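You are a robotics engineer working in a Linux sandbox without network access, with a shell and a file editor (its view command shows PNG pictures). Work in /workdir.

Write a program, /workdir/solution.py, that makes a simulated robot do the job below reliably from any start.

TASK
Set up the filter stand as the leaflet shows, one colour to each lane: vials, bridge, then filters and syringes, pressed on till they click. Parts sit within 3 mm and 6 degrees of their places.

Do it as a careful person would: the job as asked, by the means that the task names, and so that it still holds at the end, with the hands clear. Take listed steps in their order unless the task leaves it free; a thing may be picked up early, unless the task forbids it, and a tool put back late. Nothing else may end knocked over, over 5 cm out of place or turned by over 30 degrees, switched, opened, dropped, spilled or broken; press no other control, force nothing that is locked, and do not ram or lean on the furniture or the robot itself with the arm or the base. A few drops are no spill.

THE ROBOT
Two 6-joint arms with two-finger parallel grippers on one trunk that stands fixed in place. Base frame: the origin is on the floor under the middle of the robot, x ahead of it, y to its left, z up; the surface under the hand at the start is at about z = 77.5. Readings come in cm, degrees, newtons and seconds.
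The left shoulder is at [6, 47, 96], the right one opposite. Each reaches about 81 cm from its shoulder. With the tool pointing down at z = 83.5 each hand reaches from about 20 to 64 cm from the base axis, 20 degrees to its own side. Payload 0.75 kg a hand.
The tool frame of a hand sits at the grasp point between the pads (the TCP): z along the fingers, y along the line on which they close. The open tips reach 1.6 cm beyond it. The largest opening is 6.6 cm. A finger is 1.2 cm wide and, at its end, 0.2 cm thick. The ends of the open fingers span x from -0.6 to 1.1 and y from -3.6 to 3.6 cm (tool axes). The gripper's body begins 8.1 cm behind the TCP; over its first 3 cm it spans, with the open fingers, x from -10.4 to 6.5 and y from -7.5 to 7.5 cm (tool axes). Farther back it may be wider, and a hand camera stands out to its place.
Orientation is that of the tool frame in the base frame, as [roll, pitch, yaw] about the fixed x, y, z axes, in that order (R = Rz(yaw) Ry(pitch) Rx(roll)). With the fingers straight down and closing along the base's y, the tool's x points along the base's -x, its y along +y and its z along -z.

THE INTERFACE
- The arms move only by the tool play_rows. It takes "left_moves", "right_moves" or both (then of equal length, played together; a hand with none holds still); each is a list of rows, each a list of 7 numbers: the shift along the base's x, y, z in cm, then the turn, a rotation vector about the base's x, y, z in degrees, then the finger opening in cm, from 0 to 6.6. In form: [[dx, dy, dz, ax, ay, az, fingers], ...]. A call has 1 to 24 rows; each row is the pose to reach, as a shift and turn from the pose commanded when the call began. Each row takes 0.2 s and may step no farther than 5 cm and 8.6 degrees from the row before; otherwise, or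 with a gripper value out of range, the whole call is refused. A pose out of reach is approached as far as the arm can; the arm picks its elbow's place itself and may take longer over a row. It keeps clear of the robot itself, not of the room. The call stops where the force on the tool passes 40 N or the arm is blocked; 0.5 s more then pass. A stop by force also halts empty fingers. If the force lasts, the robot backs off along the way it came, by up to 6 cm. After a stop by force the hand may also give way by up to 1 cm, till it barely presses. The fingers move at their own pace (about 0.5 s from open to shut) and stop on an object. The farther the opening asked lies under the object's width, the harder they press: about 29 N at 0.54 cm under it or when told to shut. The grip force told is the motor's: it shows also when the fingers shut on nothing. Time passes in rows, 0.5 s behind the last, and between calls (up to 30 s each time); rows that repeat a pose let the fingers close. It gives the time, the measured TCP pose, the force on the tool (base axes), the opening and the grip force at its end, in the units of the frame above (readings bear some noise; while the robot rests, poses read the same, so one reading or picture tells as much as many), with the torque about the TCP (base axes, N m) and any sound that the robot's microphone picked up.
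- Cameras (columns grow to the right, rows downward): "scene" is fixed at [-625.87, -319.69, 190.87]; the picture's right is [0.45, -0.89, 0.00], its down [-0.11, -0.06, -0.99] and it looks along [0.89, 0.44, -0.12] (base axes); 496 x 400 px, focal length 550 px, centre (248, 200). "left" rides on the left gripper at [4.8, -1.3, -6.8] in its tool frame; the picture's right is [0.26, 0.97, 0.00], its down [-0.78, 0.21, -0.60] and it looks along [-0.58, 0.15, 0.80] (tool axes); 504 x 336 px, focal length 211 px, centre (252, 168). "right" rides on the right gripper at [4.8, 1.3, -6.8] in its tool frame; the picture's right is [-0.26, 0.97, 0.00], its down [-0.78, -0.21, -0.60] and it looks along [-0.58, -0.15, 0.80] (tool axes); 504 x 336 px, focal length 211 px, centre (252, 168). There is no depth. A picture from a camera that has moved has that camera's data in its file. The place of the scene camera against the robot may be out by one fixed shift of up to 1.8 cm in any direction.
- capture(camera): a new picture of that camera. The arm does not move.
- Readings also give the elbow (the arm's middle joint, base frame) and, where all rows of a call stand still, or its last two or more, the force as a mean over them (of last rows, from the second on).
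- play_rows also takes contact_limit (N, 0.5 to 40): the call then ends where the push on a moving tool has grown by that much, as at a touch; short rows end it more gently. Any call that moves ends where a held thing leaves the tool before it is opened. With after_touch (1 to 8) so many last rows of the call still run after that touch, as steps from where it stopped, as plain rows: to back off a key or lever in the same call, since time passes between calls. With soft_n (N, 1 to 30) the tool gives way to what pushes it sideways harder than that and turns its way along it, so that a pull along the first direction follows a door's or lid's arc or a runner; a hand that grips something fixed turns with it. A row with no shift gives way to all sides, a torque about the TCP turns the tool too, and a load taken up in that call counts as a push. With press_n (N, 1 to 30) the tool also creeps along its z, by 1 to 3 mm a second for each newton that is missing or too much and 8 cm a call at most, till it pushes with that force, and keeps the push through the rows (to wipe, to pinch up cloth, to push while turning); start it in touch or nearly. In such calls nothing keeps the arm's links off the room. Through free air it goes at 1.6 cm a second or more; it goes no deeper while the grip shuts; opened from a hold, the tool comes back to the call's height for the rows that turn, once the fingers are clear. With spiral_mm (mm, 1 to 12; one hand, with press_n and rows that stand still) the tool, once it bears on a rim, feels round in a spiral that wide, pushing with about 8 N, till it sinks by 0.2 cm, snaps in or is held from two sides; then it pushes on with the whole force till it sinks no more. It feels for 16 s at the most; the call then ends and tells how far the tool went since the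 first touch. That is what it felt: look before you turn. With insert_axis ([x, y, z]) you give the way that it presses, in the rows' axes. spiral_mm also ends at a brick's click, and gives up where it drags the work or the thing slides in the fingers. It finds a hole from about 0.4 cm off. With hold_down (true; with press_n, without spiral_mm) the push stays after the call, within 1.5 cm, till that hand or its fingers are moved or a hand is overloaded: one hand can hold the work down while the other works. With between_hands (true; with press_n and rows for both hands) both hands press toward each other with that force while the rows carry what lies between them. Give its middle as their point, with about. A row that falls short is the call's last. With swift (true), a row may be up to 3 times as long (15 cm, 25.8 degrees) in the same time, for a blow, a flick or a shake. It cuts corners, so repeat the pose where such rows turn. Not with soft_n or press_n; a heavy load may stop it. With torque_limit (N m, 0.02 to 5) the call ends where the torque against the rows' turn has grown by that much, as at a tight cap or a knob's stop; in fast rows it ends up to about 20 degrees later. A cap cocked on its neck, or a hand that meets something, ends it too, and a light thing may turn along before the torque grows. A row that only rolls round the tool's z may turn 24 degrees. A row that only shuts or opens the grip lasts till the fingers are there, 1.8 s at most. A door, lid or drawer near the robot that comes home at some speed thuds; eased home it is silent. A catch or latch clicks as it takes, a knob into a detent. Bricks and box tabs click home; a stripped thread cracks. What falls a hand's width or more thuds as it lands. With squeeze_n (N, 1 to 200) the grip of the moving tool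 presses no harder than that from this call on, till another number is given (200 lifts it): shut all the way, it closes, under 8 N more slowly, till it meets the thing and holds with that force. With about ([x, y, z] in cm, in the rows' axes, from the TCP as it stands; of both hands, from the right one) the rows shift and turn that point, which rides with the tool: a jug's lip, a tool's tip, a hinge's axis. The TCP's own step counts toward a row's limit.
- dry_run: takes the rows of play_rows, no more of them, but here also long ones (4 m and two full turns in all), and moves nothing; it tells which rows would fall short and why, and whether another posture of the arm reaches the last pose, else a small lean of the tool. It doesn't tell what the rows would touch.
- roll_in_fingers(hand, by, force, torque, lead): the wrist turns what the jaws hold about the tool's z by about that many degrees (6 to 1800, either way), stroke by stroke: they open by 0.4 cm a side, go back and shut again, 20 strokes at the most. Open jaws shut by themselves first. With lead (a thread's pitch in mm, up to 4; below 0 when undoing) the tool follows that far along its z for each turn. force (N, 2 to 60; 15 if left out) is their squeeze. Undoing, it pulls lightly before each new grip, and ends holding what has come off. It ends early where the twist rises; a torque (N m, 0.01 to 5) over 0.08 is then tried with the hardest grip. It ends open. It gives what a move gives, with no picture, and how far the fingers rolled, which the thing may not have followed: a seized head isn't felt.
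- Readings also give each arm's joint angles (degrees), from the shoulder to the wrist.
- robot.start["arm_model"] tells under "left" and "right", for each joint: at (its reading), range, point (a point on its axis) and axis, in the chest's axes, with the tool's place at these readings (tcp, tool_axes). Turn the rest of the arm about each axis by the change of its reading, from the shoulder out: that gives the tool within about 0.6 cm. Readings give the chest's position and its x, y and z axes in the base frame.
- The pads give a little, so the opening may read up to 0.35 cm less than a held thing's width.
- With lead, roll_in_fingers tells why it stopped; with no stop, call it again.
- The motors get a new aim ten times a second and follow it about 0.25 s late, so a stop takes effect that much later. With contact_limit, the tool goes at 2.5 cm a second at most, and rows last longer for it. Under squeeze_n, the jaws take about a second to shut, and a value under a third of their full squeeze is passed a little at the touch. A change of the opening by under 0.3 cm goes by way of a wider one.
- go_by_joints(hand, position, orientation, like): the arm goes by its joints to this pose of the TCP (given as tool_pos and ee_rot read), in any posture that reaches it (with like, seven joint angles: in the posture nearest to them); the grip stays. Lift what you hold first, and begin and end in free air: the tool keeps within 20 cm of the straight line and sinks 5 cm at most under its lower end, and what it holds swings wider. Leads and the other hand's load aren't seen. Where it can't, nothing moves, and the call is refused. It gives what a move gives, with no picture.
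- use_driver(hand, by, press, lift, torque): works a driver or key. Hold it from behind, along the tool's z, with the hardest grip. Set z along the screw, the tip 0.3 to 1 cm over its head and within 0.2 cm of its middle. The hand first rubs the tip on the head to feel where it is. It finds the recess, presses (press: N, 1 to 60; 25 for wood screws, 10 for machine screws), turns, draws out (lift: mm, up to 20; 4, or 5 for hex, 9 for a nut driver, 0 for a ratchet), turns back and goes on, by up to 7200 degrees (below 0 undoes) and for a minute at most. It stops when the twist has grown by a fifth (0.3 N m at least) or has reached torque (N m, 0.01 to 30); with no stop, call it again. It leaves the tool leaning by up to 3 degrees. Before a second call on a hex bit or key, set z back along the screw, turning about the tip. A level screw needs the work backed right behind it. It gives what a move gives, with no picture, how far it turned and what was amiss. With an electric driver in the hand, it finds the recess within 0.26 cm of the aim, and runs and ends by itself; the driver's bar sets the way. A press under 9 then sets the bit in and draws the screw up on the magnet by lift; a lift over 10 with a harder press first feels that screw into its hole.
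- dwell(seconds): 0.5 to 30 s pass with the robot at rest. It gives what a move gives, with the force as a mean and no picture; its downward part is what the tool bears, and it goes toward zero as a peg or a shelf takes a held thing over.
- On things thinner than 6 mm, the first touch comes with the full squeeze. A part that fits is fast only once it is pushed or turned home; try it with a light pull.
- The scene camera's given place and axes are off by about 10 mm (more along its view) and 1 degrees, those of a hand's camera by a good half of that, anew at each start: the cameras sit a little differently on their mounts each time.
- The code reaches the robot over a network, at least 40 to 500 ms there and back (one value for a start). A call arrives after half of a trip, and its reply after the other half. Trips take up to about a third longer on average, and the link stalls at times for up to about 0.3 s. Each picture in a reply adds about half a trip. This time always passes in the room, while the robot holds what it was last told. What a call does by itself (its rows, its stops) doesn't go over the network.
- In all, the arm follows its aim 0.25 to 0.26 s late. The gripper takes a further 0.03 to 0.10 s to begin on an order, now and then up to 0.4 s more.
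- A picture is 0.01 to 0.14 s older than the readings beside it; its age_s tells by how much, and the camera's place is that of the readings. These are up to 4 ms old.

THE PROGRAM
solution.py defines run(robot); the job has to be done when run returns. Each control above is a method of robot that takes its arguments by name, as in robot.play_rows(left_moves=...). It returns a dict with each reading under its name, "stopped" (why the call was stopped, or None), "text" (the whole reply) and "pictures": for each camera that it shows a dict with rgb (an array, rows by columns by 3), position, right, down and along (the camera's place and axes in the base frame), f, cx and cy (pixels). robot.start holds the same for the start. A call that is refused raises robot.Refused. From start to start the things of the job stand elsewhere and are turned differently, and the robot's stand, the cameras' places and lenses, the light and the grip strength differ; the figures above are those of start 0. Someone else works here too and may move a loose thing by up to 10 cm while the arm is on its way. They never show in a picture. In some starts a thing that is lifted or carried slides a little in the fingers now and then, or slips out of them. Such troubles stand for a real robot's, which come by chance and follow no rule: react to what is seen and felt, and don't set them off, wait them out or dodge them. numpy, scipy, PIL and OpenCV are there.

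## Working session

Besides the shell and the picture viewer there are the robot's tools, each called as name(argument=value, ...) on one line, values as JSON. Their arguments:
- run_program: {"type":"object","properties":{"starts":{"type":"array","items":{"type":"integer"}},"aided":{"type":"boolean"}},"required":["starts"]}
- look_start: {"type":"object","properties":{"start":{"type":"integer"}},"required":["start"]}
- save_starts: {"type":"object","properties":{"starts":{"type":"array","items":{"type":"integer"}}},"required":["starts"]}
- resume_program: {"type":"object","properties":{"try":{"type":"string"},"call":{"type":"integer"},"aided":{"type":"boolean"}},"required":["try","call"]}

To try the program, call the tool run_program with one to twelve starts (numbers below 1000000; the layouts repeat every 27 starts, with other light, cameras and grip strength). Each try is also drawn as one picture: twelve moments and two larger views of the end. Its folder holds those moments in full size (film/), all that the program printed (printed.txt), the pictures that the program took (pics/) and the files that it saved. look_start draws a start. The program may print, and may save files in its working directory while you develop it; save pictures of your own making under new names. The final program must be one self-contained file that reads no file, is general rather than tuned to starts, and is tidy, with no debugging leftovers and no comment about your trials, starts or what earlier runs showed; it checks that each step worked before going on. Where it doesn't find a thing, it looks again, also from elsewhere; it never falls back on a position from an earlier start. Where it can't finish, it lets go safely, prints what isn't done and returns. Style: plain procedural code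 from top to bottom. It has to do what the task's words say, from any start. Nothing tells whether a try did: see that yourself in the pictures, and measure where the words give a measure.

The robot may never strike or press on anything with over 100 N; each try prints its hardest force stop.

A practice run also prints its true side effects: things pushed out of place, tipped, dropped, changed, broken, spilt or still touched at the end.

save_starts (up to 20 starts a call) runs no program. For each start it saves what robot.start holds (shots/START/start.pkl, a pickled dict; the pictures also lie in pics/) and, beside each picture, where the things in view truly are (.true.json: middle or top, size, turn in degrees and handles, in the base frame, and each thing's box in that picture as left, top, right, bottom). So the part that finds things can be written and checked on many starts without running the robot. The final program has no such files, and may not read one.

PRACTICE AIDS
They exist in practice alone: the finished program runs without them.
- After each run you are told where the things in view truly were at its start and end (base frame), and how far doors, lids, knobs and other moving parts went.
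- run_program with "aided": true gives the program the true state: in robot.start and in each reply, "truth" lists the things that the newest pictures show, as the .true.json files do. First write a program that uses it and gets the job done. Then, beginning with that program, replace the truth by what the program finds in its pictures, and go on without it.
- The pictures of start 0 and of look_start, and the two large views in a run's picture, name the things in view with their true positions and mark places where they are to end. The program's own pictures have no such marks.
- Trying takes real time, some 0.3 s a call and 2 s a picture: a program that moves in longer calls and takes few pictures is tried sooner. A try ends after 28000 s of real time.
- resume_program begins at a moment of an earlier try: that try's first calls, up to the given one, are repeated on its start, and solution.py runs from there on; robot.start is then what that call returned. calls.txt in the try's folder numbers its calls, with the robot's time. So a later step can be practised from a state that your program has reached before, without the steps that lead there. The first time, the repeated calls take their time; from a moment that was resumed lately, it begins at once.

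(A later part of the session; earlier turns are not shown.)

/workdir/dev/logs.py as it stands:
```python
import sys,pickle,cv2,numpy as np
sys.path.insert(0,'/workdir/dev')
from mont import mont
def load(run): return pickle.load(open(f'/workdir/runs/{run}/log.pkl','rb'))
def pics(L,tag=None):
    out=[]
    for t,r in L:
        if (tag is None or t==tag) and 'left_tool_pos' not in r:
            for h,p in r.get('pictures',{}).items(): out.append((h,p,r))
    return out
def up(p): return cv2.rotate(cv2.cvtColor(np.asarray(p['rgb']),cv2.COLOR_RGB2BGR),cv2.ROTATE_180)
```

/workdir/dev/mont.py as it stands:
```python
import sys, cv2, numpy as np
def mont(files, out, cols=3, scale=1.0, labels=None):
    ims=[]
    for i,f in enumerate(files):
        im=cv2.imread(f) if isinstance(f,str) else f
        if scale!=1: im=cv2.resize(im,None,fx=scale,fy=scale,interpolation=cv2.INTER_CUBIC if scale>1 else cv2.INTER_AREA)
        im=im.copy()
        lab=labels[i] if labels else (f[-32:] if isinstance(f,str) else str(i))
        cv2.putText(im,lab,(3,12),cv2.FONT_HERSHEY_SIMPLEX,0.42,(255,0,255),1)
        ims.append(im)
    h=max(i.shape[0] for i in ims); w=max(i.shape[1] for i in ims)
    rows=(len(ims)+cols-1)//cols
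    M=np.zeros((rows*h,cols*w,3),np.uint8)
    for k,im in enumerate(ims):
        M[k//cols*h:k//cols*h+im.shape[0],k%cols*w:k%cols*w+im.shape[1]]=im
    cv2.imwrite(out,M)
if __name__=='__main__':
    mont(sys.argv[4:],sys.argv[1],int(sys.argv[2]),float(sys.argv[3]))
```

View /workdir/view/a.png

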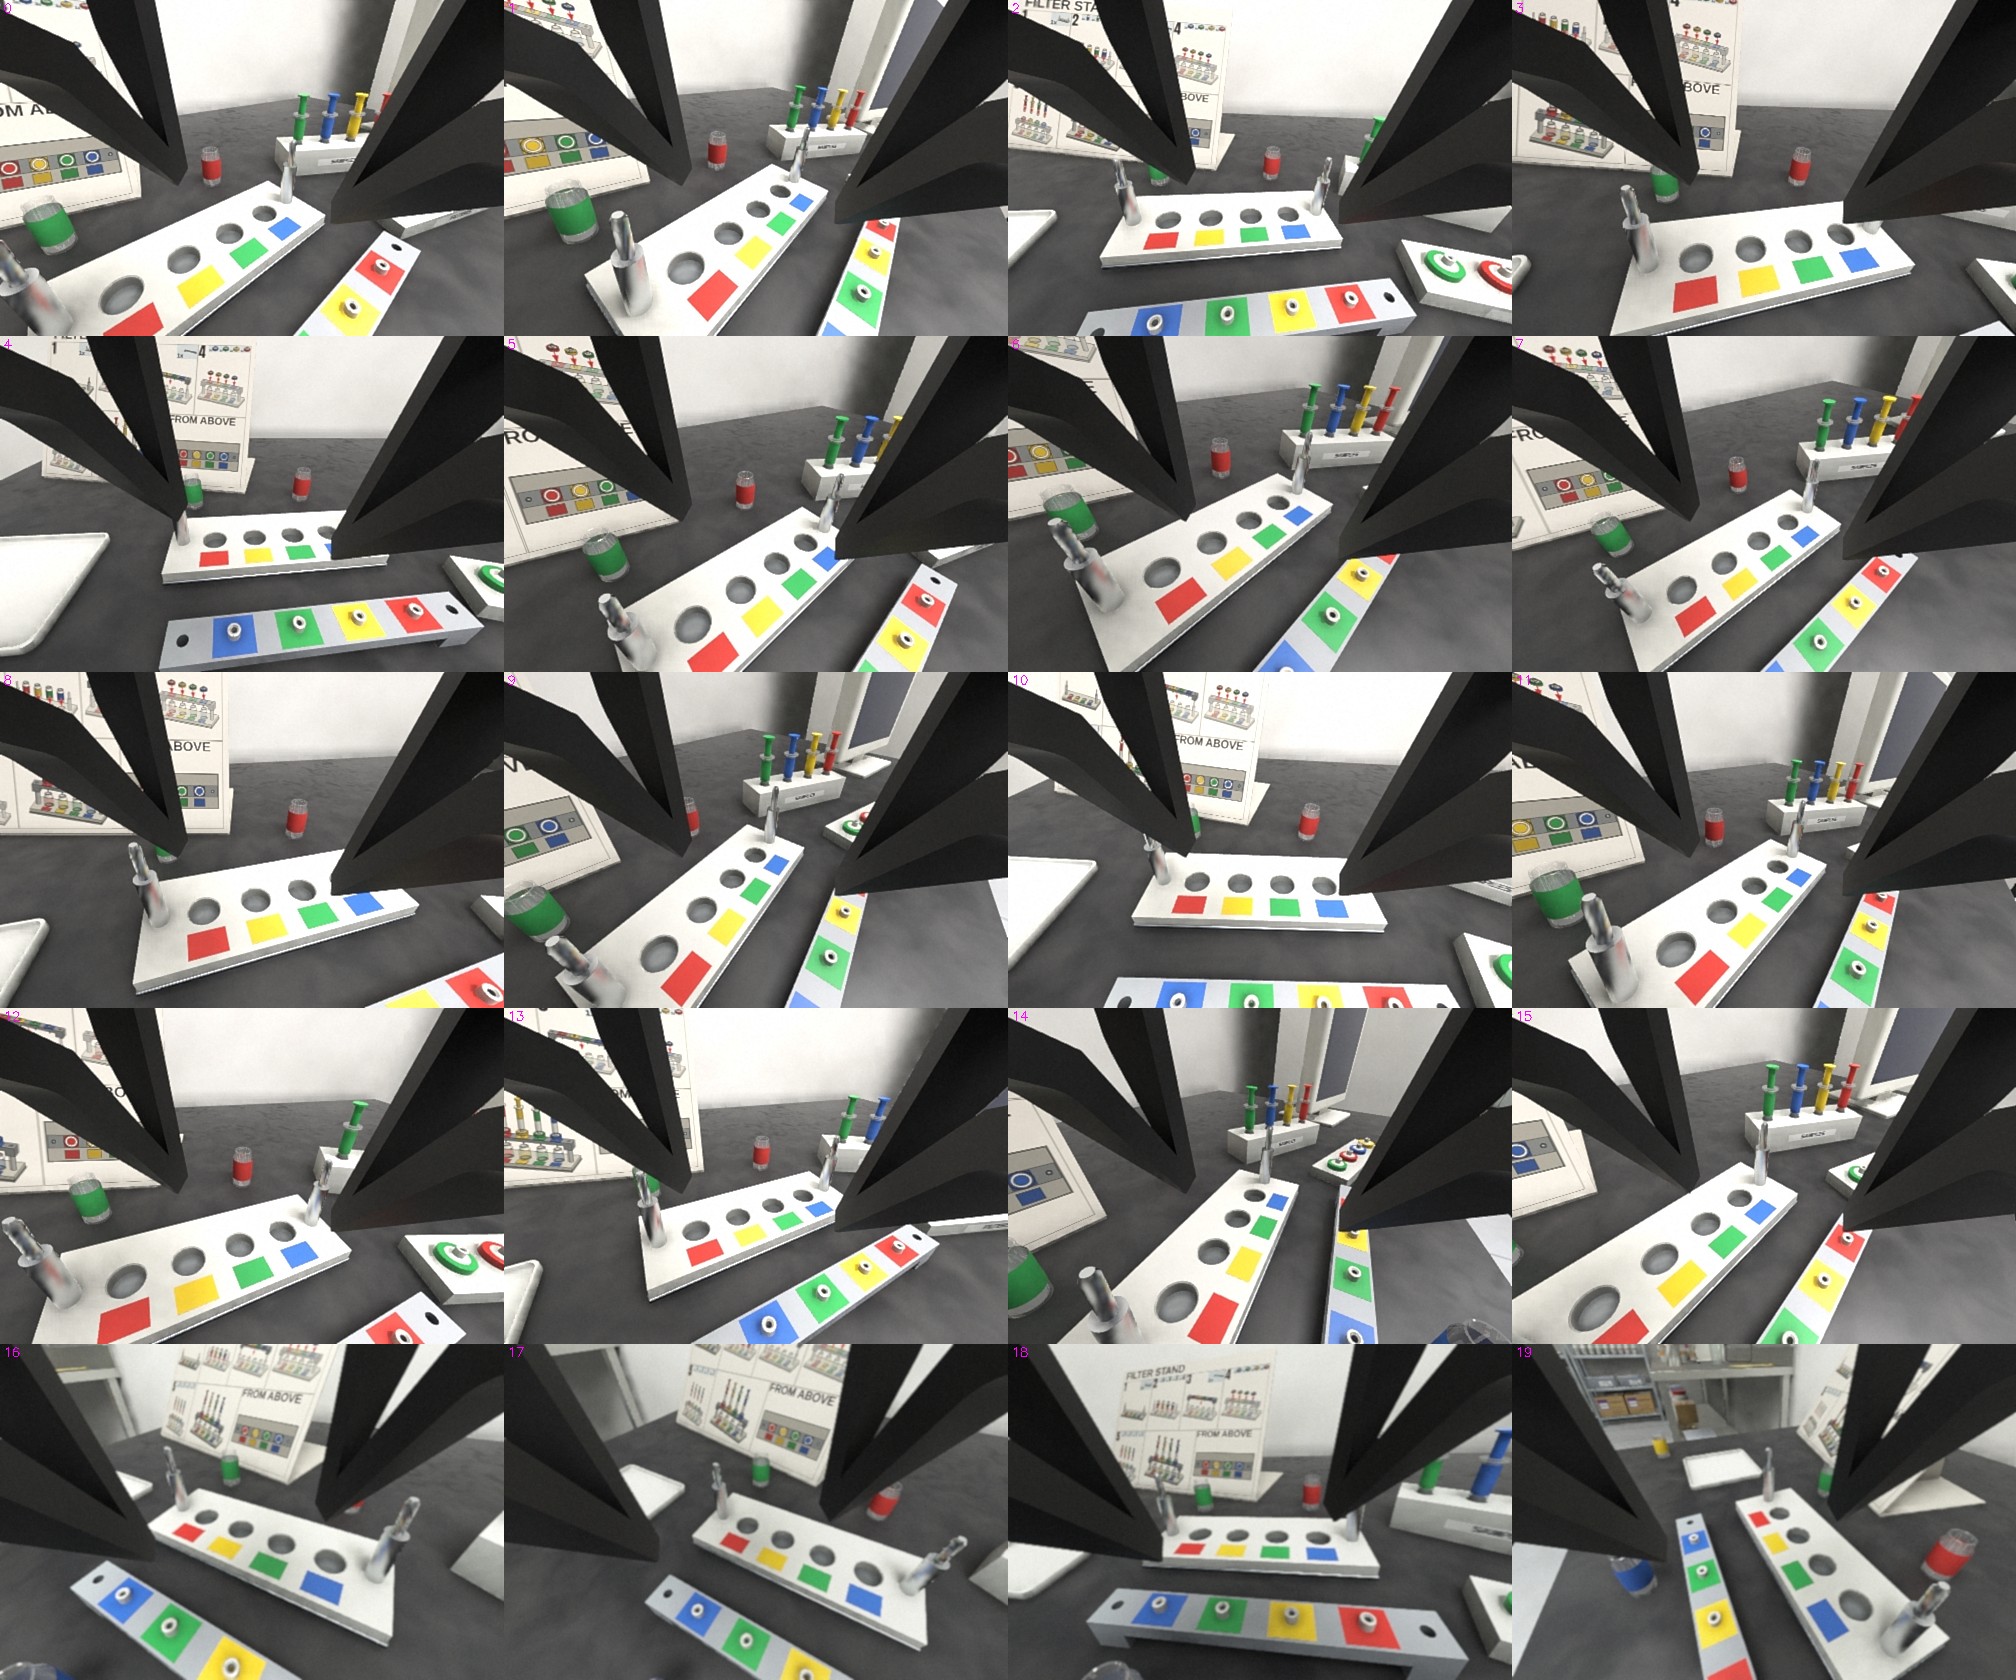

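View /workdir/view/b.png

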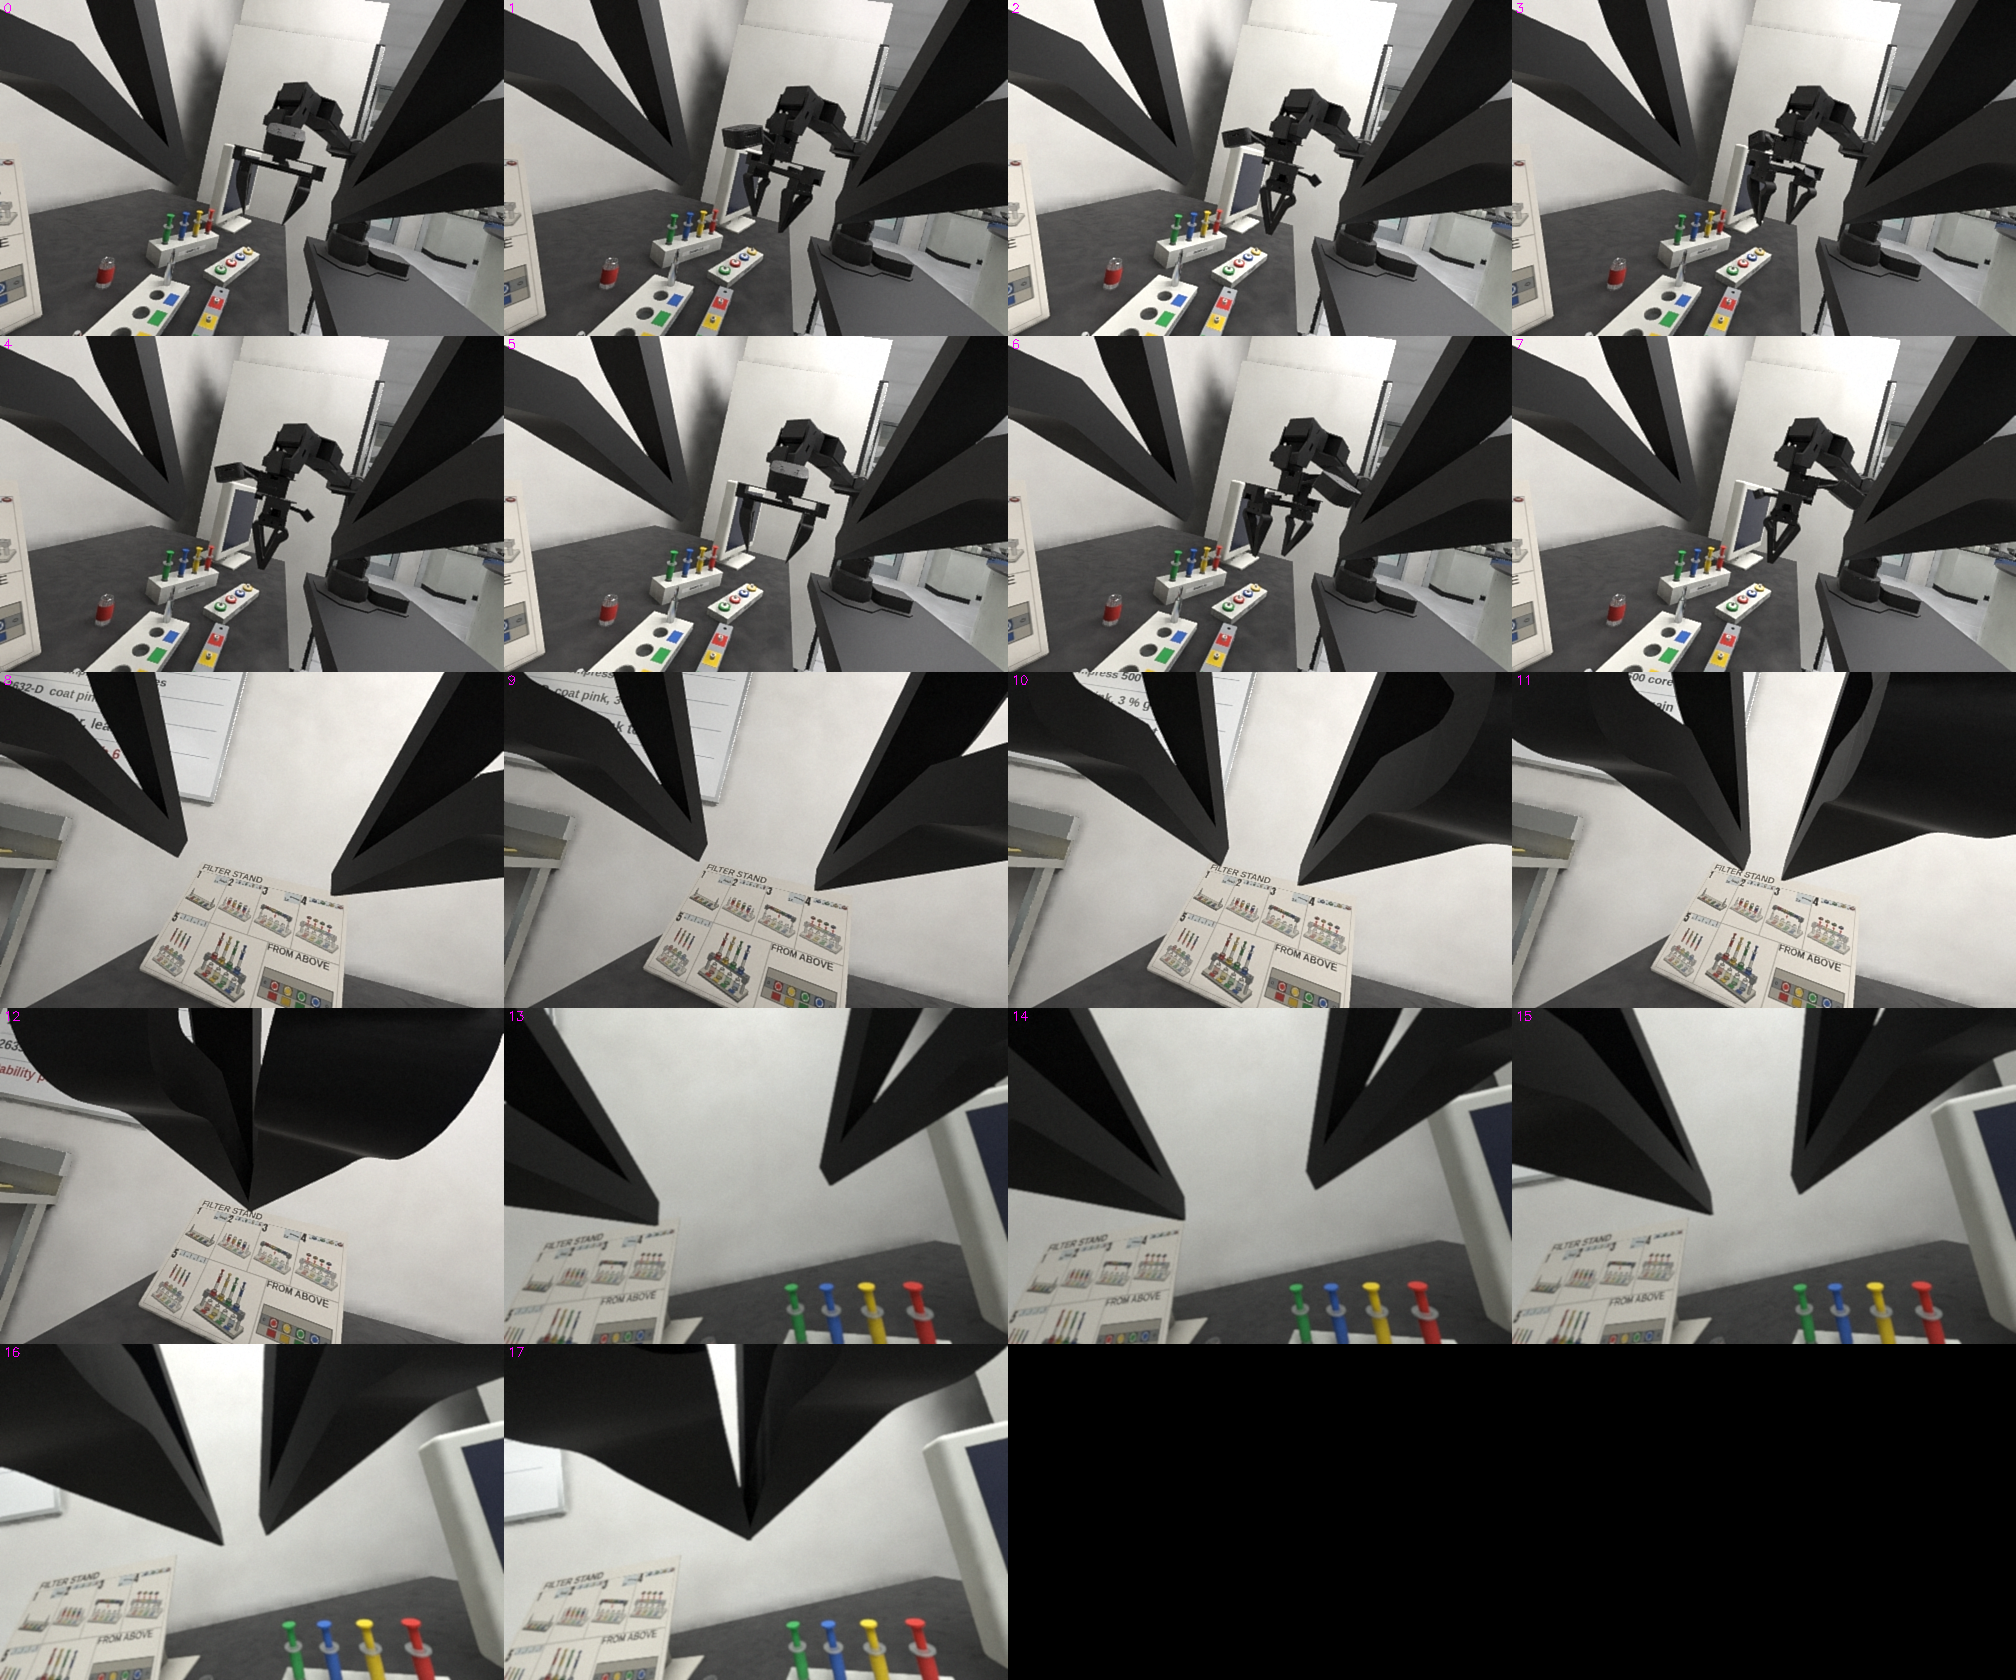

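```bash
cd /workdir; python3 - <<'E'
import sys; sys.path.insert(0,'/workdir/dev')
from logs import *
K=np.array([[211.1,0,251.5],[0,211.1,167.5],[0,0,1]])
im=cv2.imread('shots/0/pics/000_left.png')
def rect(im,pts,w,h,s=60,m=1):
    dst=np.array([[m,m],[m+w,m],[m+w,m+h],[m,m+h]],np.float32)*s
    H=cv2.getPerspectiveTransform(np.array(pts,np.float32),dst)
    o=cv2.warpPerspective(im,H,(int((w+2*m)*s),int((h+2*m)*s)),flags=cv2.INTER_CUBIC)
    for x in np.arange(-13,14): cv2.line(o,(int((m+w/2+x)*s),0),(int((m+w/2+x)*s),20),(255,0,255),1); cv2.putText(o,str(x),(int((m+w/2+x)*s),34),0,.5,(255,0,255))
    for y in np.arange(-5,6): cv2.line(o,(0,int((m+h/2+y)*s)),(20,int((m+h/2+y)*s)),(255,0,255),1); cv2.putText(o,str(y),(22,int((m+h/2+y)*s)),0,.5,(255,0,255))
    return o
a=rect(im,np.array([[577,33],[1208,79],[1176,167],[582,130]])/3-.33,25.2,3.2)
b=rect(im,np.array([[729,464],[717,744],[591,743],[556,458]])/3-.33,26,10)
mont([a,b],'view/a.png',1,1)
L=load('006_start1')
P=pics(L,'cal')
mont([up(P[i][1])[130:336,60:420] for i in (2,11)],'view/b.png',1,5)
E
```

```text
(no output)
```

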